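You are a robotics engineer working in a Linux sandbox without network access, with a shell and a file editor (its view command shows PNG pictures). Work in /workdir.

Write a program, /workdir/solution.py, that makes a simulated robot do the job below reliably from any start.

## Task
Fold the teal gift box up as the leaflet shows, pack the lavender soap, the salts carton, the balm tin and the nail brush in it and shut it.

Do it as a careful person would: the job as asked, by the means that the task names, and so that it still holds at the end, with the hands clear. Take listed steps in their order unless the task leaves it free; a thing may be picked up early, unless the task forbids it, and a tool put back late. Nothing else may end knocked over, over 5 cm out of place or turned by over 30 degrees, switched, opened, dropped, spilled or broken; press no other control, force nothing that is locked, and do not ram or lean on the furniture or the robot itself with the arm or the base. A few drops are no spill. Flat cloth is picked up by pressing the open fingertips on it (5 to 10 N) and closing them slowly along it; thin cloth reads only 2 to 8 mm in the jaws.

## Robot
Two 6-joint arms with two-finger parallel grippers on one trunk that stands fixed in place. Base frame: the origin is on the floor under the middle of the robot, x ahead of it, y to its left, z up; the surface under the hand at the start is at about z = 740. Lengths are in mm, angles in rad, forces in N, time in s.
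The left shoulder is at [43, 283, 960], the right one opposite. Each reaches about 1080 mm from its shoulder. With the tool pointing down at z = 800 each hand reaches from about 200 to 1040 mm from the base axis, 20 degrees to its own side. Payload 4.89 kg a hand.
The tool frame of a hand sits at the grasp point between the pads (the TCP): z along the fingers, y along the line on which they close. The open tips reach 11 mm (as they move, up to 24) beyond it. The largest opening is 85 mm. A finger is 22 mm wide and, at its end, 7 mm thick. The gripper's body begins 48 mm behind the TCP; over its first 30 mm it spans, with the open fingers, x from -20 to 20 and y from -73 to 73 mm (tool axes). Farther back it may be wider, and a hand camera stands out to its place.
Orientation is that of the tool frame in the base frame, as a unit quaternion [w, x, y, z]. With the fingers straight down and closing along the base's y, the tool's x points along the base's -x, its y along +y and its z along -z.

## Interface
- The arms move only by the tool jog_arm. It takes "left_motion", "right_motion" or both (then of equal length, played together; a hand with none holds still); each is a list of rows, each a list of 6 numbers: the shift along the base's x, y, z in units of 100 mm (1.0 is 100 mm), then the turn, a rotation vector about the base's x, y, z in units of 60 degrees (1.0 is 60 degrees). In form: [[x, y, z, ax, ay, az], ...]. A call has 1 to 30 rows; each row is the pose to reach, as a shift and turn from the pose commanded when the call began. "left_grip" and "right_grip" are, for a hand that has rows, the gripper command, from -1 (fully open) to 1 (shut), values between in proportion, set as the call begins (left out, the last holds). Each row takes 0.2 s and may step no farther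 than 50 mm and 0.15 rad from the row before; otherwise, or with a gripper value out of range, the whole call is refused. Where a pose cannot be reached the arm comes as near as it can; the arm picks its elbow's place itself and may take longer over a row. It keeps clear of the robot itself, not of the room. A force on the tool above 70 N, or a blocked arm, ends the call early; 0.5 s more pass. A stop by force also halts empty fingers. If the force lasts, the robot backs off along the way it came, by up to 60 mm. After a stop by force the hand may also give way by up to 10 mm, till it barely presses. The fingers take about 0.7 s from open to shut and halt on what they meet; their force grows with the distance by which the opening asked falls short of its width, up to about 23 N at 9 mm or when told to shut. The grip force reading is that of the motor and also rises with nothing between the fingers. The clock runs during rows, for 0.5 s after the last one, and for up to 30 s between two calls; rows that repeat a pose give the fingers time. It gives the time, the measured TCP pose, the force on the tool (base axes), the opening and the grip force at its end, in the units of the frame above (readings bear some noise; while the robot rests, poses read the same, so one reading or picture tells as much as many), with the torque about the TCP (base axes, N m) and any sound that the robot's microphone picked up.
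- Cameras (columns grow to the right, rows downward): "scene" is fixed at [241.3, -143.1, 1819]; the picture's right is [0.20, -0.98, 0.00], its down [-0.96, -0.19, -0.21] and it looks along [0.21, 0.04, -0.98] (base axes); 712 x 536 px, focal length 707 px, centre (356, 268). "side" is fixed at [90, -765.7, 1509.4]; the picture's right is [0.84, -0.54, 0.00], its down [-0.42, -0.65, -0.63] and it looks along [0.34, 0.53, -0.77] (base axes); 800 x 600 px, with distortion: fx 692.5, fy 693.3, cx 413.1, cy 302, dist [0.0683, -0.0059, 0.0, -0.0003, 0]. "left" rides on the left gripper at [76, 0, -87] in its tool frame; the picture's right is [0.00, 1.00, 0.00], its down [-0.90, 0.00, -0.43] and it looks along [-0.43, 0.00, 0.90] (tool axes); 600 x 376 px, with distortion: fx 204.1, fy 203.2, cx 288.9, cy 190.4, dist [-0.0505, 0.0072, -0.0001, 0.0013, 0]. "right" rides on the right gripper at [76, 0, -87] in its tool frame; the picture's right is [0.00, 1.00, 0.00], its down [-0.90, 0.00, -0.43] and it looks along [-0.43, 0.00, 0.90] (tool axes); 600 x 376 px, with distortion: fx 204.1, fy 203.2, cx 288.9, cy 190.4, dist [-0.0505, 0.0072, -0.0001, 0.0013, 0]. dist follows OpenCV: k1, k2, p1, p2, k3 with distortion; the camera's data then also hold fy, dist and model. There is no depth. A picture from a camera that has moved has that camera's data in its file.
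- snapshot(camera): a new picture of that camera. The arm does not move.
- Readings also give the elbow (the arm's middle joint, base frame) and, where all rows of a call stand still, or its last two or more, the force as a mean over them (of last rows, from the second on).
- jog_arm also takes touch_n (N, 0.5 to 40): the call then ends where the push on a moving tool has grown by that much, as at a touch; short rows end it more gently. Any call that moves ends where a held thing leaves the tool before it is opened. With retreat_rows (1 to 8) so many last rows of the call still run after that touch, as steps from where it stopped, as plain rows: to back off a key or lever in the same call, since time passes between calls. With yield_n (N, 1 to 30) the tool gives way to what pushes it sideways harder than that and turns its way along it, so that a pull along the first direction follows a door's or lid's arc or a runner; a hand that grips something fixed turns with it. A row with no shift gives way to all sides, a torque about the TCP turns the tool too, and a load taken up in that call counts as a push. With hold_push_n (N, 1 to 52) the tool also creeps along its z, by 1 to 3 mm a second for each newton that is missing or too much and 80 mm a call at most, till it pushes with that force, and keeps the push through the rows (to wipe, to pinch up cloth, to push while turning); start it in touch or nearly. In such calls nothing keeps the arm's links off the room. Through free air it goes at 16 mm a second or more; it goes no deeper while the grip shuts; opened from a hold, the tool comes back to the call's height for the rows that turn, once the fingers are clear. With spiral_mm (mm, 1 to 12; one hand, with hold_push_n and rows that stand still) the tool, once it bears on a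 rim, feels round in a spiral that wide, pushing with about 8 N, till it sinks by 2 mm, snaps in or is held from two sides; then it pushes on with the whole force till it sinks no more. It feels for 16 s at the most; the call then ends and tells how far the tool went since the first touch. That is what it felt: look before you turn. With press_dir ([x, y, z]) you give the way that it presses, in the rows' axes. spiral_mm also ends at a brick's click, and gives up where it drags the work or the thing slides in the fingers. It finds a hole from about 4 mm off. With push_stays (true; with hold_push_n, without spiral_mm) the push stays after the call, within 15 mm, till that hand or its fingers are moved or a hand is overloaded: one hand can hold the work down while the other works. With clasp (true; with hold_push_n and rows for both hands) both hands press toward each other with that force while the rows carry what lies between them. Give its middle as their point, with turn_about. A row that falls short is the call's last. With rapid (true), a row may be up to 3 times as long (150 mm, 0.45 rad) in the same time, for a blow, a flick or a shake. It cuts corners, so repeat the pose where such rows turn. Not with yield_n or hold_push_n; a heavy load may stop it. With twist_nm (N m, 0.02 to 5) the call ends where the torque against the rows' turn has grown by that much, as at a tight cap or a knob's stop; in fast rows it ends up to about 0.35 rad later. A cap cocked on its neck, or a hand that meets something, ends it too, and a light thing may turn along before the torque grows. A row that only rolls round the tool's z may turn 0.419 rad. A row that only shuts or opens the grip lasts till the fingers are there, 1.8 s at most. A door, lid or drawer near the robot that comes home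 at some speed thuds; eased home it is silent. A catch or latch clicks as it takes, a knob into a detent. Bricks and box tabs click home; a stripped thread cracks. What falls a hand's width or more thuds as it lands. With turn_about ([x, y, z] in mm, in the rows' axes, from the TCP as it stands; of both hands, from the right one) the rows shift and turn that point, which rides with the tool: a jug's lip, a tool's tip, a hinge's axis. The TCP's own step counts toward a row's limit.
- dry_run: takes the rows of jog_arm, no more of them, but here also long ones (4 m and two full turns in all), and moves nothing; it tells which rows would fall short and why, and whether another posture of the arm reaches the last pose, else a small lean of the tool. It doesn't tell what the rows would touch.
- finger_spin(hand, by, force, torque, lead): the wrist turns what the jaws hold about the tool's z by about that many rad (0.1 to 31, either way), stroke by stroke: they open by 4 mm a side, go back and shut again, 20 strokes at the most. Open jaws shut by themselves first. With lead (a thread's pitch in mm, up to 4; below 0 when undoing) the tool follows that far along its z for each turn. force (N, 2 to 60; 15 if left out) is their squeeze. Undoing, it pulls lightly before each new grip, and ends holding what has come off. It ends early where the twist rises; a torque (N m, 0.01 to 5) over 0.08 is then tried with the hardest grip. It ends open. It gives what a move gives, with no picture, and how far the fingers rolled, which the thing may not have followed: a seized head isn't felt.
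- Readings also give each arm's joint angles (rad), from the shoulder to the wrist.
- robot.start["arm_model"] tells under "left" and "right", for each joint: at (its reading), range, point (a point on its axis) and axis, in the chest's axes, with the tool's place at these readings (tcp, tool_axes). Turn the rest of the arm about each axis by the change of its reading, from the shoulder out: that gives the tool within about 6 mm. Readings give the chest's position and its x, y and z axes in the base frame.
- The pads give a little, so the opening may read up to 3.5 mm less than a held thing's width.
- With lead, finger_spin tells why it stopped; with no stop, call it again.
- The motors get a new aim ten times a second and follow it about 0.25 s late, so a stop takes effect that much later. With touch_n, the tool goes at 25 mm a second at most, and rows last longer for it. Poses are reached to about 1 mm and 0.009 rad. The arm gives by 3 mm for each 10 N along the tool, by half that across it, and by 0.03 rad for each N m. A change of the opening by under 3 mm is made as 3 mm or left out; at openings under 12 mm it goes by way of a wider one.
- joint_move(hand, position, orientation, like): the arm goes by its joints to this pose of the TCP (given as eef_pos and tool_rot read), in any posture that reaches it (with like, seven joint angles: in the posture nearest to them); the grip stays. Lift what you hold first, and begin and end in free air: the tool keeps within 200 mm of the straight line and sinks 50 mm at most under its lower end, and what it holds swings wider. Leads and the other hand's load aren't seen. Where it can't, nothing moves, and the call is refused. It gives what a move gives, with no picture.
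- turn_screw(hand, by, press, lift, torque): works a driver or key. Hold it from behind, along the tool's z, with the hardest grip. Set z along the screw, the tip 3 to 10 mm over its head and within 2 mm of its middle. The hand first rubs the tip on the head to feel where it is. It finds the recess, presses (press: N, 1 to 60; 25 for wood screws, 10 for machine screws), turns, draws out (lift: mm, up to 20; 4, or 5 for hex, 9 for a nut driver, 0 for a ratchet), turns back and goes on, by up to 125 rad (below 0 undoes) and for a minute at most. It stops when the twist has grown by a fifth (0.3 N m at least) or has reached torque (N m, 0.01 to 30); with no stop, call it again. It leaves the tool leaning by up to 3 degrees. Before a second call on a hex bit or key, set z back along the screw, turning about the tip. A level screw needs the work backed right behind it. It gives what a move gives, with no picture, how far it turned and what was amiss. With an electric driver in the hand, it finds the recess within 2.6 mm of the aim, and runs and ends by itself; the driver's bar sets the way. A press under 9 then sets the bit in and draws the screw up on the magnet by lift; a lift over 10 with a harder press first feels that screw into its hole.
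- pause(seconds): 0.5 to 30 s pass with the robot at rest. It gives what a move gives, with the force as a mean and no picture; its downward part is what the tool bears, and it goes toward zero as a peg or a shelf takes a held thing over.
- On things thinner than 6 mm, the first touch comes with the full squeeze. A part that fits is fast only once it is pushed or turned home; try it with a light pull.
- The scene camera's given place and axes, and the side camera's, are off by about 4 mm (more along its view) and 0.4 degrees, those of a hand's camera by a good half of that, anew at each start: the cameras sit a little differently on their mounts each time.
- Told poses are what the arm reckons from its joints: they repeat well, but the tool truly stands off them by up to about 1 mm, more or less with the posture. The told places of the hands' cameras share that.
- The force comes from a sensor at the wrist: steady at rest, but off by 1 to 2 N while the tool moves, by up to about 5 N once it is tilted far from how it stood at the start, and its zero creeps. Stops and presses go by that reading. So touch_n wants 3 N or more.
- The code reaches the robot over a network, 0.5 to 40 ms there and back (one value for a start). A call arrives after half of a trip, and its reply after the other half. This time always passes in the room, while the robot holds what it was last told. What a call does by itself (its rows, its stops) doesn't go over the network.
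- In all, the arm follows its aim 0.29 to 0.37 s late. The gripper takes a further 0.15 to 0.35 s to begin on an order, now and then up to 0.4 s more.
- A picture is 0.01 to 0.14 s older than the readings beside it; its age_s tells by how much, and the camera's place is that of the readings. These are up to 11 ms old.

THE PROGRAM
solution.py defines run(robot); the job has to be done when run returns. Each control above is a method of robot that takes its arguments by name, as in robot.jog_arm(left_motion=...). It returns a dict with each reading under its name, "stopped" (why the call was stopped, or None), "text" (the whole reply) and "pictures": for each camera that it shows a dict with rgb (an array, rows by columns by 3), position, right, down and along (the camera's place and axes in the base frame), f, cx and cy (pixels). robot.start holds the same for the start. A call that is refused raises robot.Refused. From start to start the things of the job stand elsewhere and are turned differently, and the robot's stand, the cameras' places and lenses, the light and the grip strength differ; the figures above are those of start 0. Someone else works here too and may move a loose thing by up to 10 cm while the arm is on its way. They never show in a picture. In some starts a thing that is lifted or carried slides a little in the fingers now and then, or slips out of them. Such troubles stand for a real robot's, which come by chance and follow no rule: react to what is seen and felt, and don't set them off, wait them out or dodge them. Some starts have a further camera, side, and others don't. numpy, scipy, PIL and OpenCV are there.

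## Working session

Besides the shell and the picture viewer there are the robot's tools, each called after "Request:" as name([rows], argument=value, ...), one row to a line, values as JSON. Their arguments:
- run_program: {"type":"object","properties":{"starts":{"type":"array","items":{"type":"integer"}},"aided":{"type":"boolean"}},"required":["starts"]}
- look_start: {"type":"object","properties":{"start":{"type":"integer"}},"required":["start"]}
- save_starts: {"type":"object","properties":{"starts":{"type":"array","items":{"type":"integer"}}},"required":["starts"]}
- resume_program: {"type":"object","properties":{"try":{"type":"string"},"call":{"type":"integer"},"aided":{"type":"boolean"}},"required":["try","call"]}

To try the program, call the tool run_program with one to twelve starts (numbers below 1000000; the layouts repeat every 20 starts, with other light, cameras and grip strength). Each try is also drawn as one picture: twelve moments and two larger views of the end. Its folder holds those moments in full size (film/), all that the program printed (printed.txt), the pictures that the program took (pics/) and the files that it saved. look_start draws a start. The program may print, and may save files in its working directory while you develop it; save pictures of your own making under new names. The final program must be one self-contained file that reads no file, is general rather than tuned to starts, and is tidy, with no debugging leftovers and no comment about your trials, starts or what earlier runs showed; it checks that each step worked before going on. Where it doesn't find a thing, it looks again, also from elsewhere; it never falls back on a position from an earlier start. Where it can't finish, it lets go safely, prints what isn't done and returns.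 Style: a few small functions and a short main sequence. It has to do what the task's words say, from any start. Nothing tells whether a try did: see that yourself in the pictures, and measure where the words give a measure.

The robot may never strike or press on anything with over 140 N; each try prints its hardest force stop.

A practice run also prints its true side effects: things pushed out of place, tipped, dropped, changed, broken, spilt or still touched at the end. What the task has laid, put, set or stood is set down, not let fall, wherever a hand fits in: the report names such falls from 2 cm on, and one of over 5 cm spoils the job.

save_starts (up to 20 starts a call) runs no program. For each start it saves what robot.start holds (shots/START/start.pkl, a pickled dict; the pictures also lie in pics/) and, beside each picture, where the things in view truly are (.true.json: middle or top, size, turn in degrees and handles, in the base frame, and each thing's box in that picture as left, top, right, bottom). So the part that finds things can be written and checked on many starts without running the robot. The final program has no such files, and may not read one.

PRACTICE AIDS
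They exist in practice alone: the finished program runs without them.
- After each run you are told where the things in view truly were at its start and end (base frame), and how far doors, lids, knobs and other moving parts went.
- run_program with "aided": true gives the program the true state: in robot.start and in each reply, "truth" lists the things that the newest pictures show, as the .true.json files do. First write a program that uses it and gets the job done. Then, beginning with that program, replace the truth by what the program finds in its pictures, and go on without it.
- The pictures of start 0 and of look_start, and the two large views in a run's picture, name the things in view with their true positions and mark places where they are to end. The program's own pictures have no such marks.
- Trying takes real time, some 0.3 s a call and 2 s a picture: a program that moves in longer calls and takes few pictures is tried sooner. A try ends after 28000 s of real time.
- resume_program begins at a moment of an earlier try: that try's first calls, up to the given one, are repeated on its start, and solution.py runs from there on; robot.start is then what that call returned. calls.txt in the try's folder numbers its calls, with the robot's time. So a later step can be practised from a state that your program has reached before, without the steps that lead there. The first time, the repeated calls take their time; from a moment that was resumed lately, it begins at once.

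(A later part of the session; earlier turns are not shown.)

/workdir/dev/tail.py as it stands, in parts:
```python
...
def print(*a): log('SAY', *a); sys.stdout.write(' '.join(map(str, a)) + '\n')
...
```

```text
truly, at the end (base frame, mm): teal gift box middle [521.0, -127.0, 741.0], turned 179.0 degrees; lavender soap middle [550.0, -111.0, 753.0], turned -91.0 degrees; teal gift box inside top [520.0, -128.0, 743.0], turned 179.0 degrees; salts carton middle [485.0, -104.0, 753.0], turned 0.0 degrees; balm tin middle [550.0, -172.0, 753.0], turned -133.0 degrees; nail brush middle [489.0, -166.0, 753.0], turned 180.0 degrees; teal gift box lid middle [520.0, -134.0, 792.0], turned to 92.7 degrees (shut 90.0, open 0.0); teal gift box left back ear middle [573.0, -206.0, 767.0], turned to 89.4 degrees (shut 90.0, open 0.0); teal gift box left lid wing middle [597.0, -132.0, 772.0], turned to 92.1 degrees (shut 90.0, open 0.0); teal gift box back wall middle [520.0, -209.0, 767.0], turned to 87.5 degrees (shut 90.0, open 0.0); teal gift box left side middle [602.0, -128.0, 767.0], turned to 89.5 degrees (shut 90.0, open 0.0); teal gift box wall top middle [521.0, -48.0, 793.0], turned to 81.9 degrees (shut 90.0, open 0.0); teal gift box right back ear middle [466.0, -205.0, 767.0], turned to 89.4 degrees (shut 90.0, open 0.0); teal gift box right lid wing middle [445.0, -130.0, 772.0], turned to 93.5 degrees (shut 90.0, open 0.0); teal gift box lid flap middle [521.0, -57.0, 771.0], turned to 87.0 degrees (shut 90.0, open 0.0); teal gift box left front ear middle [574.0, -49.0, 767.0], turned to 89.6 degrees (shut 90.0, open 0.0)
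truly, parts that move: teal gift box left side turns from 90 (shut) to 0 (open) degrees: -0 at the start, -0 to 153.5 on the way, 89.5 at the end; teal gift box left back ear turns from 90 (shut) to 0 (open) degrees: 0 at the start, -54 to 153.7 on the way, 89.4 at the end; teal gift box back wall turns from 90 (shut) to 0 (open) degrees: -0 at the start, -1.3 to 87.5 on the way, 87.5 at the end; teal gift box left front ear turns from 90 (shut) to 0 (open) degrees: -0 at the start, -54 to 154 on the way, 89.6 at the end; teal gift box left lid wing turns from 90 (shut) to 0 (open) degrees: 0 at the start, 0 to 157.4 on the way, 92.1 at the end; teal gift box front wall turns from 90 (shut) to 0 (open) degrees: -0 at the start, -0 to 90.5 on the way, 89.5 at the end; teal gift box lid turns from 90 (shut) to 0 (open) degrees: 0 at the start, -0.3 to 92.9 on the way, 92.7 at the end; teal gift box right side turns from 90 (shut) to 0 (open) degrees: -0 at the start, -0 to 157.8 on the way, 89.5 at the end
The nail brush is not done yet: the fingers shut to 25 mm.
The box is folded, packed and shut.

start 106: the program ran to its end; ended at 751 s after 335 calls; force stops 1, the hardest at 70 N; side effects: none; picture: runs/025_start106/film.png
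truly, at the start (base frame, mm): teal gift box middle [344.0, -129.0, 741.0], turned -174.0 degrees; lavender soap middle [470.0, 149.0, 750.0], turned -114.0 degrees; teal gift box inside top [344.0, -131.0, 743.0], turned -174.0 degrees; salts carton middle [404.0, 342.0, 750.0], turned -17.0 degrees; balm tin middle [459.0, 232.0, 749.0], turned 69.0 degrees; nail brush middle [509.0, 357.0, 750.0], turned 27.0 degrees; gift box leaflet middle [670.0, 116.0, 873.0], turned -91.0 degrees; teal gift box left side middle [451.0, -118.0, 741.0], turned to -0.0 degrees (shut 90.0, open 0.0); boat leaflet middle [651.0, -340.0, 873.0], turned 90.0 degrees; teal gift box left back ear middle [461.0, -225.0, 741.0], turned to 0.0 degrees (shut 90.0, open 0.0); teal gift box left front ear middle [440.0, -11.0, 741.0], turned to -0.0 degrees (shut 90.0, open 0.0); teal gift box back wall middle [355.0, -236.0, 741.0], turned to -0.0 degrees (shut 90.0, open 0.0); teal gift box left lid wing middle [462.0, -331.0, 741.0], turned to 0.0 degrees (shut 90.0, open 0.0); teal gift box front wall middle [334.0, -22.0, 741.0], turned to -0.0 degrees (shut 90.0, open 0.0); teal gift box wall top middle [331.0, 6.0, 741.0], turned to -0.0 degrees (shut 90.0, open 0.0); teal gift box inner wall middle [328.0, 35.0, 741.0], turned to -0.0 degrees (shut 90.0, open 0.0)
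truly, at the end (base frame, mm): teal gift box middle [376.0, -132.0, 741.0], turned 179.0 degrees; lavender soap middle [406.0, -113.0, 753.0], turned 89.0 degrees; teal gift box inside top [376.0, -134.0, 743.0], turned 179.0 degrees; salts carton middle [342.0, -108.0, 753.0], turned -1.0 degrees; balm tin middle [406.0, -176.0, 753.0], turned -22.0 degrees; nail brush middle [343.0, -170.0, 753.0], turned -1.0 degrees; teal gift box lid middle [376.0, -139.0, 793.0], turned to 91.9 degrees (shut 90.0, open 0.0); teal gift box left lid wing middle [452.0, -137.0, 774.0], turned to 93.8 degrees (shut 90.0, open 0.0); teal gift box left back ear middle [428.0, -211.0, 767.0], turned to 89.5 degrees (shut 90.0, open 0.0); teal gift box back wall middle [375.0, -215.0, 767.0], turned to 87.5 degrees (shut 90.0, open 0.0); teal gift box left side middle [457.0, -133.0, 767.0], turned to 89.9 degrees (shut 90.0, open 0.0); teal gift box wall top middle [377.0, -53.0, 793.0], turned to 81.8 degrees (shut 90.0, open 0.0); teal gift box right back ear middle [322.0, -210.0, 767.0], turned to 89.4 degrees (shut 90.0, open 0.0); teal gift box right lid wing middle [300.0, -135.0, 774.0], turned to 92.1 degrees (shut 90.0, open 0.0); teal gift box lid flap middle [377.0, -62.0, 773.0], turned to 87.7 degrees (shut 90.0, open 0.0); teal gift box left front ear middle [429.0, -54.0, 767.0], turned to 89.6 degrees (shut 90.0, open 0.0)
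truly, parts that move: teal gift box left side turns from 90 (shut) to 0 (open) degrees: -0 at the start, -0 to 155 on the way, 89.9 at the end; teal gift box left back ear turns from 90 (shut) to 0 (open) degrees: 0 at the start, -59.2 to 153.5 on the way, 89.5 at the end; teal gift box left front ear turns from 90 (shut) to 0 (open) degrees: -0 at the start, -59.3 to 153.7 on the way, 89.6 at the end; teal gift box back wall turns from 90 (shut) to 0 (open) degrees: -0 at the start, -1.3 to 87.5 on the way, 87.5 at the end; teal gift box left lid wing turns from 90 (shut) to 0 (open) degrees: 0 at the start, 0 to 160.2 on the way, 93.8 at the end; teal gift box front wall turns from 90 (shut) to 0 (open) degrees: -0 at the start, -0 to 90.5 on the way, 89.5 at the end; teal gift box wall top turns from 90 (shut) to 0 (open) degrees: -0 at the start, -0.1 to 98.2 on the way, 81.8 at the end; teal gift box inner wall turns from 90 (shut) to 0 (open) degrees: -0 at the start, -0.7 to 108.7 on the way, 97.3 at the end
The box is folded, packed and shut.

start 107: the program ran to its end; ended at 757 s after 326 calls; force stops 1, the hardest at 70 N; side effects: none; picture: runs/025_start107/film.png
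truly, at the start (base frame, mm): teal gift box middle [413.0, -136.0, 741.0], turned 160.0 degrees; lavender soap middle [539.0, 167.0, 750.0], turned -66.0 degrees; teal gift box inside top [413.0, -137.0, 743.0], turned 160.0 degrees; salts carton middle [402.0, 297.0, 750.0], turned 46.0 degrees; balm tin middle [336.0, 150.0, 749.0], turned 70.0 degrees; nail brush middle [322.0, 352.0, 750.0], turned 101.0 degrees; teal gift box left front ear middle [550.0, -71.0, 741.0], turned to -0.0 degrees (shut 90.0, open 0.0); gift box leaflet middle [705.0, 125.0, 873.0], turned -92.0 degrees; teal gift box front wall middle [449.0, -35.0, 741.0], turned to -0.0 degrees (shut 90.0, open 0.0); teal gift box wall top middle [459.0, -8.0, 741.0], turned to -0.0 degrees (shut 90.0, open 0.0); teal gift box left side middle [514.0, -172.0, 741.0], turned to -0.0 degrees (shut 90.0, open 0.0); teal gift box inner wall middle [469.0, 19.0, 741.0], turned to -0.0 degrees (shut 90.0, open 0.0); teal gift box right front ear middle [349.0, 2.0, 741.0], turned to -0.0 degrees (shut 90.0, open 0.0); teal gift box left back ear middle [478.0, -272.0, 741.0], turned to 0.0 degrees (shut 90.0, open 0.0); boat leaflet middle [701.0, -340.0, 873.0], turned 90.0 degrees; teal gift box right side middle [312.0, -100.0, 741.0], turned to -0.0 degrees (shut 90.0, open 0.0)
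truly, at the end (base frame, mm): teal gift box middle [426.0, -128.0, 741.0], turned 179.0 degrees; lavender soap middle [456.0, -110.0, 753.0], turned -91.0 degrees; teal gift box inside top [426.0, -130.0, 743.0], turned 179.0 degrees; salts carton middle [391.0, -104.0, 753.0], turned -1.0 degrees; balm tin middle [456.0, -172.0, 753.0], turned -20.0 degrees; nail brush middle [395.0, -166.0, 753.0], turned 179.0 degrees; teal gift box lid middle [426.0, -135.0, 793.0], turned to 92.3 degrees (shut 90.0, open 0.0); teal gift box left lid wing middle [502.0, -133.0, 773.0], turned to 93.7 degrees (shut 90.0, open 0.0); teal gift box left back ear middle [478.0, -208.0, 767.0], turned to 89.5 degrees (shut 90.0, open 0.0); teal gift box back wall middle [425.0, -211.0, 767.0], turned to 87.5 degrees (shut 90.0, open 0.0); teal gift box left side middle [508.0, -130.0, 767.0], turned to 90.0 degrees (shut 90.0, open 0.0); teal gift box wall top middle [428.0, -50.0, 793.0], turned to 83.2 degrees (shut 90.0, open 0.0); teal gift box right back ear middle [372.0, -206.0, 767.0], turned to 89.4 degrees (shut 90.0, open 0.0); teal gift box right lid wing middle [350.0, -131.0, 773.0], turned to 93.1 degrees (shut 90.0, open 0.0); teal gift box lid flap middle [427.0, -58.0, 772.0], turned to 87.4 degrees (shut 90.0, open 0.0); teal gift box left front ear middle [480.0, -51.0, 767.0], turned to 89.6 degrees (shut 90.0, open 0.0)
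truly, parts that move: teal gift box left front ear turns from 90 (shut) to 0 (open) degrees: -0 at the start, -63.1 to 153.9 on the way, 89.6 at the end; teal gift box front wall turns from 90 (shut) to 0 (open) degrees: -0 at the start, -0 to 90.5 on the way, 89.5 at the end; teal gift box wall top turns from 90 (shut) to 0 (open) degrees: -0 at the start, -0.1 to 98.2 on the way, 83.2 at the end; teal gift box left side turns from 90 (shut) to 0 (open) degrees: -0 at the start, -0 to 156.2 on the way, 90 at the end; teal gift box inner wall turns from 90 (shut) to 0 (open) degrees: -0 at the start, -0.4 to 108.3 on the way, 95.9 at the end; teal gift box right front ear turns from 90 (shut) to 0 (open) degrees: -0 at the start, -62.4 to 153.8 on the way, 89.6 at the end; teal gift box left back ear turns from 90 (shut) to 0 (open) degrees: 0 at the start, -63.1 to 153.3 on the way, 89.5 at the end; teal gift box right side turns from 90 (shut) to 0 (open) degrees: -0 at the start, -0 to 155.9 on the way, 89.5 at the end
The box is folded, packed and shut.

start 108: the program ran to its end; ended at 852 s after 374 calls; force stops 0; side effects: none; picture: runs/025_start108/film.png
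truly, at the start (base frame, mm): teal gift box middle [434.0, -106.0, 741.0], turned 173.0 degrees; lavender soap middle [496.0, 168.0, 750.0], turned -112.0 degrees; teal gift box inside top [434.0, -108.0, 743.0], turned 173.0 degrees; salts carton middle [576.0, 257.0, 750.0], turned -171.0 degrees; balm tin middle [410.0, 164.0, 749.0], turned -111.0 degrees; nail brush middle [418.0, 313.0, 750.0], turned 66.0 degrees; teal gift box left side middle [541.0, -119.0, 741.0], turned to -0.0 degrees (shut 90.0, open 0.0); teal gift box left front ear middle [553.0, -12.0, 741.0], turned to -0.0 degrees (shut 90.0, open 0.0); teal gift box left back ear middle [528.0, -225.0, 741.0], turned to 0.0 degrees (shut 90.0, open 0.0); teal gift box front wall middle [447.0, 0.0, 741.0], turned to -0.0 degrees (shut 90.0, open 0.0); teal gift box back wall middle [422.0, -213.0, 741.0], turned to -0.0 degrees (shut 90.0, open 0.0); teal gift box wall top middle [450.0, 29.0, 741.0], turned to -0.0 degrees (shut 90.0, open 0.0); teal gift box inner wall middle [453.0, 57.0, 741.0], turned to -0.0 degrees (shut 90.0, open 0.0); teal gift box left lid wing middle [506.0, -328.0, 741.0], turned to 0.0 degrees (shut 90.0, open 0.0); teal gift box right side middle [328.0, -94.0, 741.0], turned to -0.0 degrees (shut 90.0, open 0.0); boat leaflet middle [751.0, -340.0, 873.0], turned 90.0 degrees
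truly, at the end (base frame, mm): teal gift box middle [475.0, -122.0, 741.0], turned -178.0 degrees; lavender soap middle [503.0, -105.0, 753.0], turned 92.0 degrees; teal gift box inside top [475.0, -123.0, 743.0], turned -178.0 degrees; salts carton middle [441.0, -101.0, 753.0], turned -178.0 degrees; balm tin middle [508.0, -165.0, 753.0], turned 162.0 degrees; nail brush middle [445.0, -163.0, 753.0], turned 2.0 degrees; teal gift box lid middle [475.0, -129.0, 792.0], turned to 92.9 degrees (shut 90.0, open 0.0); teal gift box left back ear middle [531.0, -198.0, 767.0], turned to 89.4 degrees (shut 90.0, open 0.0); teal gift box left lid wing middle [551.0, -122.0, 772.0], turned to 93.2 degrees (shut 90.0, open 0.0); teal gift box back wall middle [478.0, -204.0, 767.0], turned to 87.6 degrees (shut 90.0, open 0.0); teal gift box left side middle [556.0, -118.0, 767.0], turned to 89.5 degrees (shut 90.0, open 0.0); teal gift box wall top middle [471.0, -43.0, 793.0], turned to 82.5 degrees (shut 90.0, open 0.0); teal gift box right back ear middle [425.0, -202.0, 767.0], turned to 89.4 degrees (shut 90.0, open 0.0); teal gift box right lid wing middle [399.0, -129.0, 772.0], turned to 92.5 degrees (shut 90.0, open 0.0); teal gift box lid flap middle [472.0, -51.0, 770.0], turned to 86.8 degrees (shut 90.0, open 0.0); teal gift box inner wall middle [472.0, -47.0, 768.0], turned to 96.6 degrees (shut 90.0, open 0.0)
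truly, parts that move: teal gift box left side turns from 90 (shut) to 0 (open) degrees: -0 at the start, -0 to 151.9 on the way, 89.5 at the end; teal gift box left front ear turns from 90 (shut) to 0 (open) degrees: -0 at the start, -48.3 to 153.1 on the way, 89.6 at the end; teal gift box left back ear turns from 90 (shut) to 0 (open) degrees: 0 at the start, -48.2 to 153.9 on the way, 89.4 at the end; teal gift box front wall turns from 90 (shut) to 0 (open) degrees: -0 at the start, -0 to 90.5 on the way, 89.5 at the end; teal gift box back wall turns from 90 (shut) to 0 (open) degrees: -0 at the start, -1.2 to 87.6 on the way, 87.6 at the end; teal gift box wall top turns from 90 (shut) to 0 (open) degrees: -0 at the start, -0.1 to 98.1 on the way, 82.5 at the end; teal gift box inner wall turns from 90 (shut) to 0 (open) degrees: -0 at the start, -0.7 to 109 on the way, 96.6 at the end; teal gift box left lid wing turns from 90 (shut) to 0 (open) degrees: 0 at the start, 0 to 159.8 on the way, 93.2 at the end
The lid is not done yet: the lid caught on something.
The lid is not done yet: the lid caught on something.
The lid is not done yet: the picture does not show it in place.
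The box is folded, packed and shut.

start 109: the program ran to its end; ended at 790 s after 426 calls; force stops 0; side effects: none; picture: runs/025_start109/film.png
truly, at the start (base frame, mm): teal gift box middle [461.0, 11.0, 741.0], turned -175.0 degrees; lavender soap middle [291.0, 201.0, 750.0], turned 81.0 degrees; teal gift box inside top [461.0, 10.0, 743.0], turned -175.0 degrees; salts carton middle [377.0, 381.0, 750.0], turned -48.0 degrees; balm tin middle [563.0, 310.0, 749.0], turned -73.0 degrees; nail brush middle [406.0, 285.0, 750.0], turned -100.0 degrees; teal gift box left side middle [568.0, 21.0, 741.0], turned to -0.0 degrees (shut 90.0, open 0.0); teal gift box left front ear middle [558.0, 128.0, 741.0], turned to -0.0 degrees (shut 90.0, open 0.0); teal gift box left back ear middle [577.0, -86.0, 741.0], turned to 0.0 degrees (shut 90.0, open 0.0); teal gift box front wall middle [452.0, 118.0, 741.0], turned to -0.0 degrees (shut 90.0, open 0.0); gift box leaflet middle [705.0, 212.0, 873.0], turned -91.0 degrees; teal gift box back wall middle [471.0, -96.0, 741.0], turned to -0.0 degrees (shut 90.0, open 0.0); teal gift box wall top middle [449.0, 147.0, 741.0], turned to -0.0 degrees (shut 90.0, open 0.0); teal gift box inner wall middle [447.0, 175.0, 741.0], turned to -0.0 degrees (shut 90.0, open 0.0); teal gift box right side middle [355.0, 2.0, 741.0], turned to -0.0 degrees (shut 90.0, open 0.0); teal gift box left lid wing middle [576.0, -192.0, 741.0], turned to 0.0 degrees (shut 90.0, open 0.0)
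truly, at the end (base frame, mm): teal gift box middle [426.0, -126.0, 741.0], turned 179.0 degrees; lavender soap middle [291.0, 201.0, 750.0], turned 81.0 degrees; teal gift box inside top [426.0, -128.0, 743.0], turned 179.0 degrees; salts carton middle [377.0, 381.0, 750.0], turned -48.0 degrees; balm tin middle [563.0, 310.0, 749.0], turned -73.0 degrees; nail brush middle [406.0, 285.0, 750.0], turned -100.0 degrees; teal gift box lid flap middle [423.0, -364.0, 880.0], turned to 79.0 degrees (shut 90.0, open 0.0); teal gift box left lid wing middle [500.0, -303.0, 834.0], turned to 92.8 degrees (shut 90.0, open 0.0); teal gift box lid middle [423.0, -311.0, 816.0], turned to -0.4 degrees (shut 90.0, open 0.0); teal gift box left back ear middle [478.0, -205.0, 767.0], turned to 89.5 degrees (shut 90.0, open 0.0); teal gift box right lid wing middle [347.0, -301.0, 834.0], turned to 92.1 degrees (shut 90.0, open 0.0); teal gift box left side middle [508.0, -127.0, 767.0], turned to 89.8 degrees (shut 90.0, open 0.0); teal gift box wall top middle [427.0, -48.0, 793.0], turned to 82.0 degrees (shut 90.0, open 0.0); teal gift box back wall middle [425.0, -228.0, 757.0], turned to 36.1 degrees (shut 90.0, open 0.0); teal gift box right back ear middle [371.0, -204.0, 768.0], turned to 89.5 degrees (shut 90.0, open 0.0); teal gift box left front ear middle [479.0, -49.0, 767.0], turned to 89.6 degrees (shut 90.0, open 0.0)
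truly, parts that move: teal gift box left side turns from 90 (shut) to 0 (open) degrees: -0 at the start, -0 to 154.5 on the way, 89.8 at the end; teal gift box left front ear turns from 90 (shut) to 0 (open) degrees: -0 at the start, -57.5 to 153.6 on the way, 89.6 at the end; teal gift box left back ear turns from 90 (shut) to 0 (open) degrees: 0 at the start, -57.5 to 153.9 on the way, 89.5 at the end; teal gift box front wall turns from 90 (shut) to 0 (open) degrees: -0 at the start, -0 to 90.5 on the way, 89.5 at the end; teal gift box back wall turns from 90 (shut) to 0 (open) degrees: -0 at the start, -1.3 to 36.1 on the way, 36.1 at the end; teal gift box wall top turns from 90 (shut) to 0 (open) degrees: -0 at the start, -0.1 to 98.2 on the way, 82 at the end; teal gift box inner wall turns from 90 (shut) to 0 (open) degrees: -0 at the start, -0.5 to 108.5 on the way, 97.1 at the end; teal gift box right side turns from 90 (shut) to 0 (open) degrees: -0 at the start, -0 to 156.9 on the way, 88.6 at the end
The lavender soap is not done yet: it was not seen.
The lavender soap is not done yet: it was not seen.
The lavender soap is not done yet: it was not seen.
The lavender soap is not done yet: it was not seen.
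The lavender soap is not done yet: it was not seen.
The lavender soap is not done yet: it was not seen.
The lavender soap is not done yet: it was not seen.
The lavender soap is not done yet: it was not seen.
Stopped: the lavender soap did not work out. Not done: lavender soap, salts carton, balm tin, nail brush, lid.

start 110: the program ran to its end; ended at 767 s after 338 calls; force stops 0; side effects: none; picture: runs/025_start110/film.png
truly, at the start (base frame, mm): teal gift box middle [382.0, -195.0, 741.0], turned 165.0 degrees; lavender soap middle [353.0, 91.0, 750.0], turned 167.0 degrees; teal gift box inside top [381.0, -197.0, 743.0], turned 165.0 degrees; salts carton middle [252.0, 95.0, 750.0], turned -26.0 degrees; balm tin middle [469.0, 107.0, 749.0], turned 48.0 degrees; nail brush middle [320.0, 212.0, 750.0], turned -22.0 degrees; gift box leaflet middle [648.0, 67.0, 873.0], turned -90.0 degrees; teal gift box left side middle [485.0, -222.0, 741.0], turned to -0.0 degrees (shut 90.0, open 0.0); teal gift box left front ear middle [512.0, -119.0, 741.0], turned to -0.0 degrees (shut 90.0, open 0.0); teal gift box left back ear middle [458.0, -326.0, 741.0], turned to 0.0 degrees (shut 90.0, open 0.0); teal gift box front wall middle [409.0, -91.0, 741.0], turned to -0.0 degrees (shut 90.0, open 0.0); teal gift box back wall middle [354.0, -299.0, 741.0], turned to -0.0 degrees (shut 90.0, open 0.0); boat leaflet middle [651.0, -440.0, 873.0], turned 90.0 degrees; teal gift box wall top middle [416.0, -63.0, 741.0], turned to -0.0 degrees (shut 90.0, open 0.0); teal gift box inner wall middle [424.0, -36.0, 741.0], turned to -0.0 degrees (shut 90.0, open 0.0); teal gift box left lid wing middle [421.0, -425.0, 741.0], turned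 to 0.0 degrees (shut 90.0, open 0.0)
truly, at the end (base frame, mm): teal gift box middle [376.0, -133.0, 741.0], turned 179.0 degrees; lavender soap middle [406.0, -116.0, 753.0], turned 88.0 degrees; teal gift box inside top [376.0, -135.0, 743.0], turned 179.0 degrees; salts carton middle [344.0, -108.0, 753.0], turned -1.0 degrees; balm tin middle [405.0, -176.0, 753.0], turned -44.0 degrees; nail brush middle [343.0, -169.0, 753.0], turned -2.0 degrees; teal gift box lid middle [376.0, -140.0, 792.0], turned to 92.6 degrees (shut 90.0, open 0.0); teal gift box left lid wing middle [452.0, -138.0, 773.0], turned to 93.6 degrees (shut 90.0, open 0.0); teal gift box left back ear middle [427.0, -212.0, 767.0], turned to 89.4 degrees (shut 90.0, open 0.0); teal gift box back wall middle [374.0, -215.0, 767.0], turned to 87.5 degrees (shut 90.0, open 0.0); teal gift box left side middle [458.0, -135.0, 767.0], turned to 89.7 degrees (shut 90.0, open 0.0); teal gift box wall top middle [378.0, -54.0, 793.0], turned to 82.7 degrees (shut 90.0, open 0.0); teal gift box right back ear middle [321.0, -210.0, 767.0], turned to 89.4 degrees (shut 90.0, open 0.0); teal gift box right lid wing middle [300.0, -135.0, 773.0], turned to 92.2 degrees (shut 90.0, open 0.0); teal gift box lid flap middle [378.0, -63.0, 771.0], turned to 87.1 degrees (shut 90.0, open 0.0); teal gift box left front ear middle [430.0, -56.0, 767.0], turned to 89.6 degrees (shut 90.0, open 0.0)
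truly, parts that move: teal gift box left side turns from 90 (shut) to 0 (open) degrees: -0 at the start, -0 to 154.8 on the way, 89.7 at the end; teal gift box left front ear turns from 90 (shut) to 0 (open) degrees: -0 at the start, -58.4 to 153.8 on the way, 89.6 at the end; teal gift box left back ear turns from 90 (shut) to 0 (open) degrees: 0 at the start, -58.3 to 154 on the way, 89.4 at the end; teal gift box front wall turns from 90 (shut) to 0 (open) degrees: -0 at the start, -0 to 90.5 on the way, 89.5 at the end; teal gift box back wall turns from 90 (shut) to 0 (open) degrees: -0 at the start, -1.7 to 87.5 on the way, 87.5 at the end; teal gift box wall top turns from 90 (shut) to 0 (open) degrees: -0 at the start, -0.1 to 98.2 on the way, 82.7 at the end; teal gift box inner wall turns from 90 (shut) to 0 (open) degrees: -0 at the start, -0.5 to 110.1 on the way, 96.4 at the end; teal gift box left lid wing turns from 90 (shut) to 0 (open) degrees: 0 at the start, 0 to 160.2 on the way, 93.6 at the end
The nail brush is not done yet: the fingers shut to 24 mm.
The box is folded, packed and shut.

start 111: the program ran to its end; ended at 721 s after 313 calls; force stops 0; side effects: none; picture: runs/025_start111/film.png
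truly, at the start (base frame, mm): teal gift box middle [395.0, -162.0, 741.0], turned 166.0 degrees; lavender soap middle [387.0, 142.0, 750.0], turned -78.0 degrees; teal gift box inside top [395.0, -163.0, 743.0], turned 166.0 degrees; salts carton middle [484.0, 83.0, 750.0], turned -18.0 degrees; balm tin middle [468.0, 179.0, 749.0], turned -28.0 degrees; nail brush middle [319.0, 48.0, 750.0], turned -138.0 degrees; gift box leaflet middle [698.0, 30.0, 873.0], turned -84.0 degrees; teal gift box left front ear middle [525.0, -83.0, 741.0], turned to -0.0 degrees (shut 90.0, open 0.0); teal gift box left side middle [499.0, -187.0, 741.0], turned to -0.0 degrees (shut 90.0, open 0.0); teal gift box left back ear middle [474.0, -291.0, 741.0], turned to 0.0 degrees (shut 90.0, open 0.0); teal gift box front wall middle [421.0, -57.0, 741.0], turned to -0.0 degrees (shut 90.0, open 0.0); teal gift box wall top middle [428.0, -29.0, 741.0], turned to -0.0 degrees (shut 90.0, open 0.0); teal gift box inner wall middle [435.0, -2.0, 741.0], turned to -0.0 degrees (shut 90.0, open 0.0); teal gift box back wall middle [370.0, -266.0, 741.0], turned to -0.0 degrees (shut 90.0, open 0.0); teal gift box left lid wing middle [438.0, -391.0, 741.0], turned to 0.0 degrees (shut 90.0, open 0.0); boat leaflet middle [701.0, -490.0, 873.0], turned 90.0 degrees
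truly, at the end (base frame, mm): teal gift box middle [426.0, -128.0, 741.0], turned 178.0 degrees; lavender soap middle [456.0, -111.0, 753.0], turned -92.0 degrees; teal gift box inside top [426.0, -129.0, 743.0], turned 178.0 degrees; salts carton middle [393.0, -104.0, 753.0], turned -2.0 degrees; balm tin middle [455.0, -173.0, 753.0], turned -119.0 degrees; nail brush middle [393.0, -165.0, 753.0], turned 178.0 degrees; teal gift box lid middle [426.0, -135.0, 792.0], turned to 92.7 degrees (shut 90.0, open 0.0); teal gift box left lid wing middle [502.0, -134.0, 772.0], turned to 93.3 degrees (shut 90.0, open 0.0); teal gift box left back ear middle [477.0, -208.0, 767.0], turned to 89.5 degrees (shut 90.0, open 0.0); teal gift box back wall middle [424.0, -210.0, 767.0], turned to 87.5 degrees (shut 90.0, open 0.0); teal gift box left side middle [508.0, -130.0, 767.0], turned to 89.8 degrees (shut 90.0, open 0.0); teal gift box wall top middle [429.0, -49.0, 793.0], turned to 81.8 degrees (shut 90.0, open 0.0); teal gift box right back ear middle [371.0, -205.0, 767.0], turned to 89.4 degrees (shut 90.0, open 0.0); teal gift box right lid wing middle [350.0, -130.0, 772.0], turned to 91.7 degrees (shut 90.0, open 0.0); teal gift box lid flap middle [428.0, -58.0, 771.0], turned to 87.0 degrees (shut 90.0, open 0.0); teal gift box left front ear middle [481.0, -51.0, 767.0], turned to 89.6 degrees (shut 90.0, open 0.0)
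truly, parts that move: teal gift box left front ear turns from 90 (shut) to 0 (open) degrees: -0 at the start, -57.5 to 153.6 on the way, 89.6 at the end; teal gift box left side turns from 90 (shut) to 0 (open) degrees: -0 at the start, -0 to 154.5 on the way, 89.8 at the end; teal gift box left back ear turns from 90 (shut) to 0 (open) degrees: 0 at the start, -57.4 to 153.4 on the way, 89.5 at the end; teal gift box front wall turns from 90 (shut) to 0 (open) degrees: -0 at the start, -0 to 90.5 on the way, 89.5 at the end; teal gift box wall top turns from 90 (shut) to 0 (open) degrees: -0 at the start, -0.1 to 98.2 on the way, 81.8 at the end; teal gift box inner wall turns from 90 (shut) to 0 (open) degrees: -0 at the start, -1.2 to 109.4 on the way, 97.3 at the end; teal gift box back wall turns from 90 (shut) to 0 (open) degrees: -0 at the start, -1.3 to 87.5 on the way, 87.5 at the end; teal gift box left lid wing turns from 90 (shut) to 0 (open) degrees: 0 at the start, 0 to 159.6 on the way, 93.3 at the end
The box is folded, packed and shut.
```

```bash
cd /workdir; ls runs/025_start101 runs/025_start101/pics runs/025_start101/film | head -120; tail -n +290 runs/025_start101/calls.txt | head -60 | tr '\n' ';'
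```

```text
runs/025_start101:
calls.txt
film
film.png
pics
printed.txt
solution.py

runs/025_start101/film:
00_0s.png
01_36s.png
02_71s.png
03_116s.png
04_174s.png
05_244s.png
06_351s.png
07_495s.png
08_685s.png
09_802s.png
10_941s.png
11_1092s.png

runs/025_start101/pics:
000_left.json
000_left.png
000_right.json
000_right.png
000_scene.json
000_scene.png
000_side.json
000_side.png
005_left.json
005_left.png
009_left.json
009_left.png
013_left.json
013_left.png
022_left.json
022_left.png
031_left.json
031_left.png
053_left.json
053_left.png
077_left.json
077_left.png
095_left.json
095_left.png
111_left.json
111_left.png
119_left.json
119_left.png
135_left.json
135_left.png
150_left.json
150_left.png
172_left.json
172_left.png
197_left.json
197_left.png
205_left.json
205_left.png
212_left.json
212_left.png
232_left.json
232_left.png
240_left.json
240_left.png
247_left.json
247_left.png
269_left.json
269_left.png
290_left.json
290_left.png
307_left.json
307_left.png
310_left.json
310_left.png
312_left.json
312_left.png
322_left.json
322_left.png
324_left.json
324_left.png
326_left.json
326_left.png
329_left.json
329_left.png
331_left.json
331_left.png
333_left.json
333_left.png
343_left.json
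343_left.png
345_left.json
345_left.png
347_left.json
347_left.png
358_left.json
358_left.png
360_left.json
360_left.png
362_left.json
362_left.png
365_left.json
365_left.png
367_left.json
367_left.png
377_left.json
377_left.png
391_left.json
391_left.png
409_left.json
409_left.png
427_left.json
427_left.png
445_left.json
445_left.png
463_left.json
463_left.png
481_left.json
290 628.5 s jog_arm;291 633.7 s jog_arm;292 634.7 s jog_arm;293 637.2 s jog_arm;294 639.6 s jog_arm;295 641.4 s jog_arm;296 642.9 s jog_arm;297 642.9 s snapshot;298 646.6 s jog_arm;299 646.6 s snapshot;300 648.7 s jog_arm;301 648.7 s snapshot;302 650.6 s jog_arm;303 652.8 s jog_arm;304 655.2 s jog_arm;305 660.8 s jog_arm;306 661.9 s jog_arm;307 664.0 s jog_arm;308 666.7 s jog_arm;309 668.3 s jog_arm;310 671.7 s jog_arm;311 671.7 s snapshot;312 675.1 s jog_arm;313 675.1 s snapshot;314 680.3 s jog_arm;315 680.3 s snapshot;316 685.2 s jog_arm;317 685.2 s snapshot;318 689.0 s jog_arm;319 689.0 s snapshot;320 693.7 s jog_arm;321 695.9 s jog_arm;322 698.3 s jog_arm;323 703.7 s jog_arm;324 704.8 s jog_arm;325 707.3 s jog_arm;326 709.7 s jog_arm;327 711.5 s jog_arm;328 712.9 s jog_arm;329 712.9 s snapshot;330 717.0 s jog_arm;331 718.0 s jog_arm;332 719.2 s jog_arm;333 720.0 s jog_arm;334 721.4 s jog_arm;335 722.7 s jog_arm;336 723.9 s jog_arm;337 726.9 s jog_arm;338 727.8 s jog_arm;339 729.2 s jog_arm;340 733.0 s jog_arm;341 734.4 s jog_arm;342 734.4 s snapshot;343 739.7 s jog_arm;344 740.7 s jog_arm;345 742.0 s jog_arm;346 743.4 s jog_arm;347 751.5 s jog_arm;348 757.4 s jog_arm;349 758.4 s jog_arm;
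```

View /workdir/runs/025_start101/film.png

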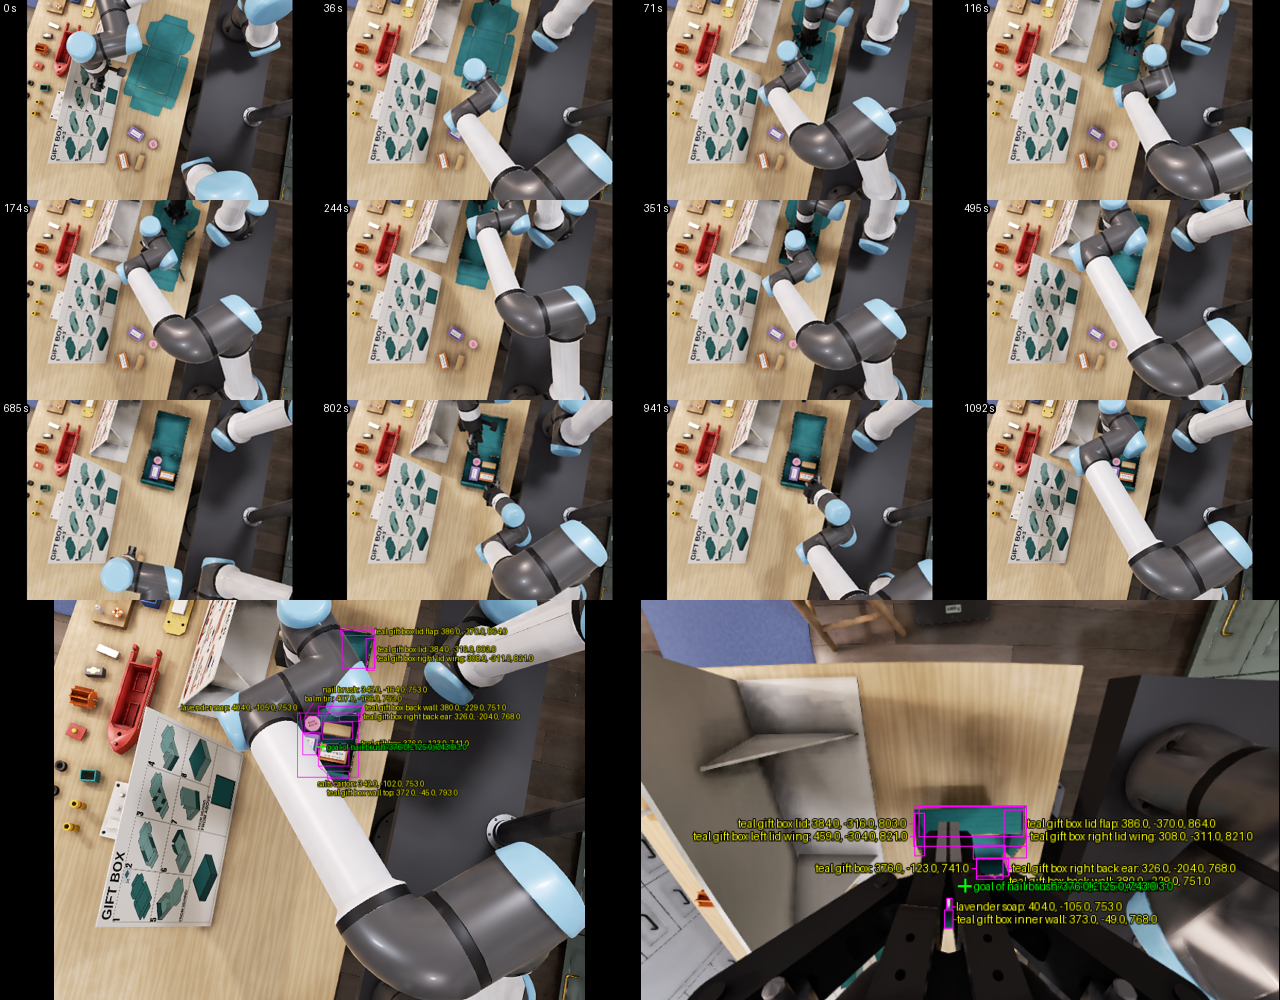

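```bash
cd /workdir && tail -n +340 runs/025_start101/calls.txt | head -45 | tr '\n' ';'; echo; grep -n snapshot runs/025_start108/calls.txt | tail -6; tail -n +300 runs/025_start108/calls.txt | tr '\n' ';'; ls runs/025_start108/pics | tail -14; python3 - <<'E'
import cv2,numpy as np,glob
def im(p): return cv2.resize(cv2.imread(p),None,fx=1.0,fy=1.0)
A=[im(f'/workdir/runs/025_start101/pics/{n}_left.png') for n in ('377','391','409')]
f=sorted(glob.glob('/workdir/runs/025_start108/pics/*_left.png'))[-5:]
B=[im(p) for p in f[:3]]
cv2.imwrite('/workdir/v/a.png',np.hstack([np.vstack(A),np.vstack(B)])); print(f)
E
```

```text
340 733.0 s jog_arm;341 734.4 s jog_arm;342 734.4 s snapshot;343 739.7 s jog_arm;344 740.7 s jog_arm;345 742.0 s jog_arm;346 743.4 s jog_arm;347 751.5 s jog_arm;348 757.4 s jog_arm;349 758.4 s jog_arm;350 760.1 s jog_arm;351 761.2 s jog_arm;352 763.9 s jog_arm;353 765.9 s jog_arm;354 772.4 s pause;355 774.5 s jog_arm;356 778.3 s jog_arm;357 782.7 s jog_arm;358 784.1 s jog_arm;359 784.1 s snapshot;360 790.4 s jog_arm;361 791.4 s jog_arm;362 792.6 s jog_arm;363 794.1 s jog_arm;364 802.1 s jog_arm;365 807.8 s jog_arm;366 808.7 s jog_arm;367 810.5 s jog_arm;368 811.5 s jog_arm;369 814.3 s jog_arm;370 816.3 s jog_arm;371 822.8 s pause;372 824.8 s jog_arm;373 828.6 s jog_arm;374 832.9 s jog_arm;375 834.3 s jog_arm;376 834.3 s snapshot;377 840.8 s jog_arm;378 841.8 s jog_arm;379 843.1 s jog_arm;380 844.5 s jog_arm;381 852.4 s jog_arm;382 858.0 s jog_arm;383 858.9 s jog_arm;384 860.7 s jog_arm;
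301:301 669.4 s snapshot
311:311 692.9 s snapshot
324:324 714.7 s snapshot
337:337 740.0 s snapshot
355:355 792.9 s snapshot
374:374 851.6 s snapshot
300 669.4 s jog_arm;301 669.4 s snapshot;302 673.9 s jog_arm;303 676.1 s jog_arm;304 678.5 s jog_arm;305 683.8 s jog_arm;306 684.8 s jog_arm;307 687.0 s jog_arm;308 689.6 s jog_arm;309 691.5 s jog_arm;310 692.9 s jog_arm;311 692.9 s snapshot;312 697.0 s jog_arm;313 698.0 s jog_arm;314 699.3 s jog_arm;315 700.1 s jog_arm;316 701.6 s jog_arm;317 702.9 s jog_arm;318 704.1 s jog_arm;319 707.1 s jog_arm;320 708.0 s jog_arm;321 709.4 s jog_arm;322 713.2 s jog_arm;323 714.7 s jog_arm;324 714.7 s snapshot;325 719.8 s jog_arm;326 720.8 s jog_arm;327 722.1 s jog_arm;328 722.9 s jog_arm;329 724.3 s jog_arm;330 729.4 s jog_arm;331 730.4 s jog_arm;332 732.5 s jog_arm;333 733.3 s jog_arm;334 734.7 s jog_arm;335 738.6 s jog_arm;336 740.0 s jog_arm;337 740.0 s snapshot;338 745.1 s jog_arm;339 746.1 s jog_arm;340 747.3 s jog_arm;341 748.2 s jog_arm;342 749.8 s jog_arm;343 759.8 s jog_arm;344 765.9 s jog_arm;345 766.9 s jog_arm;346 768.7 s jog_arm;347 769.7 s jog_arm;348 772.5 s jog_arm;349 774.5 s jog_arm;350 781.0 s pause;351 783.1 s jog_arm;352 786.9 s jog_arm;353 791.4 s jog_arm;354 792.8 s jog_arm;355 792.9 s snapshot;356 799.1 s jog_arm;357 800.1 s jog_arm;358 801.3 s jog_arm;359 802.2 s jog_arm;360 803.0 s jog_arm;361 804.8 s jog_arm;362 817.1 s jog_arm;363 823.2 s jog_arm;364 824.2 s jog_arm;365 826.0 s jog_arm;366 827.0 s jog_arm;367 830.7 s jog_arm;368 832.7 s jog_arm;369 839.2 s pause;370 842.1 s jog_arm;371 846.0 s jog_arm;372 850.2 s jog_arm;373 851.6 s jog_arm;374 851.6 s snapshot;347_left.json
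347_left.png
349_left.json
349_left.png
359_left.json
359_left.png
373_left.json
373_left.png
387_left.json
387_left.png
406_left.json
406_left.png
426_left.json
426_left.png
['/workdir/runs/025_start108/pics/359_left.png', '/workdir/runs/025_start108/pics/373_left.png', '/workdir/runs/025_start108/pics/387_left.png', '/workdir/runs/025_start108/pics/406_left.png', '/workdir/runs/025_start108/pics/426_left.png']
```

View /workdir/v/a.png

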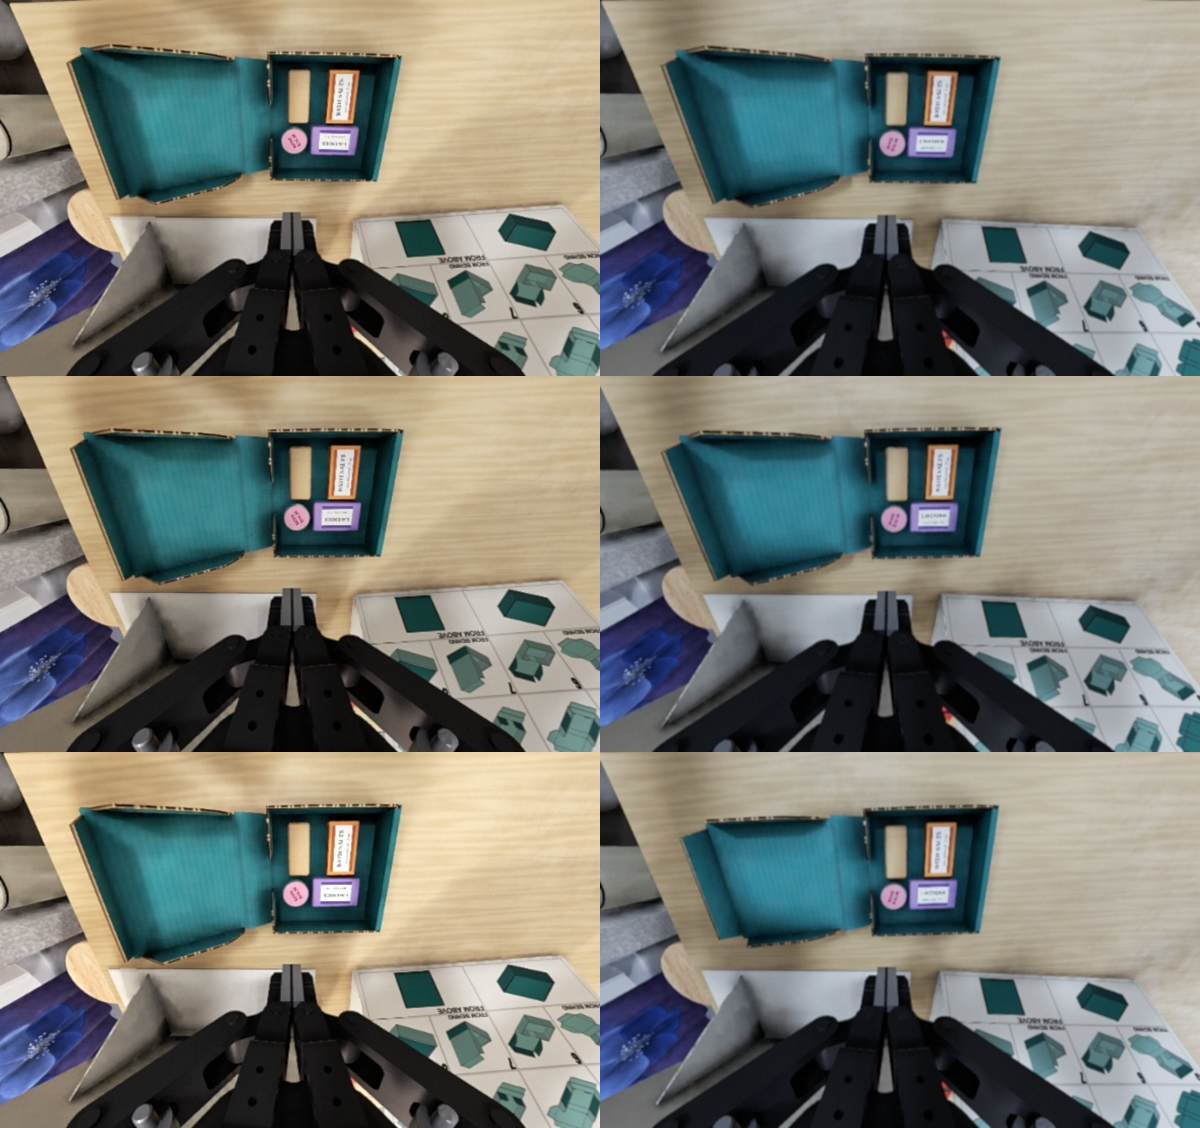

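```bash
cd /workdir && cat dev/t7.py | head -40; cat runs/025_start101/pics/377_left.json; grep -n "def loadpic" -A14 dev/geo.py
```

```text
import sys,pickle,time; import numpy as np
exec(''.join(open(f'/workdir/src/{n}.py').read() for n in ('a_base','b_model','c_see','d_things','e_move','f_look')))
np.set_printoptions(precision=1,suppress=True,linewidth=200)
def overlay(v,box,crop=None):
    im=cv2.resize(v.picture['rgb'][:,:,::-1],None,fx=2,fy=2,interpolation=cv2.INTER_CUBIC).copy()
    im[cv2.resize((~v.clear).astype('u1'),None,fx=2,fy=2)>0]//=2
    rim=v.rim(box); P=np.concatenate(list(v.outlines(box)))[rim]; m=v.misses(box,rim)
    for p,e in zip(P,m): cv2.circle(im,tuple(np.int32(p*2+1)),1,(0,0,255) if abs(e)>2 else (0,255,255) if abs(e)>1 else (0,200,0),-1)
    return im
def get(run,n=None):
    D=pickle.load(open(f'/workdir/runs/{run}/data.pkl','rb'))
    return D if n is None else [d for d in D if d['n']==n][0]
if __name__=='__main__':
    ims=[]
    for a in sys.argv[1:]:
        run,n=a.split(':'); d=get(run,int(n)); v=View(d['picture'],d['mount'])
        ims.append(overlay(v,Box(*(d['truth'] or d['box'])))[:520,200:1000])
    if len(ims)%2: ims.append(ims[0]*0)
    cv2.imwrite('/workdir/v/m.png',np.vstack([np.hstack(ims[i:i+2]) for i in range(0,len(ims),2)]))
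{"position": [338.5, -179.5, 1076.5], "right": [0.0014, 1.0, -0.0052], "down": [0.9037, 0.0009, 0.4281], "along": [0.4281, -0.0053, -0.9037], "f": 204.1, "cx": 288.9, "cy": 190.4, "fy": 203.2, "dist": [-0.0505, 0.0072, -0.0001, 0.0013, 0], "model": "radial", "age_s": 0.017}22:def loadpic(f):
23-    p=json.load(open(f[:-4]+'.json'))
24-    p={k:(np.array(v) if isinstance(v,list) else v) for k,v in p.items()}
25-    p['rgb']=cv2.imread(f)[:,:,::-1]
26-    return p
27-if __name__=='__main__':
28-  for s in range(20):
29-    T=truth(s); b=T['teal gift box']; a=np.radians(b['yaw']-180)
30-    R=np.array([[np.cos(a),np.sin(a),0],[-np.sin(a),np.cos(a),0],[0,0,1]])
31-    for n,t in T.items():
32-        if 'pivot' in t and 'gift' in n:
33-            D[n].append(np.r_[R@(np.array(t['centre'])-b['centre']),R@(np.array(t['pivot'])-b['centre'])])
34-  for n,v in D.items(): print(n,len(v),np.mean(v,0),np.std(v,0))
```

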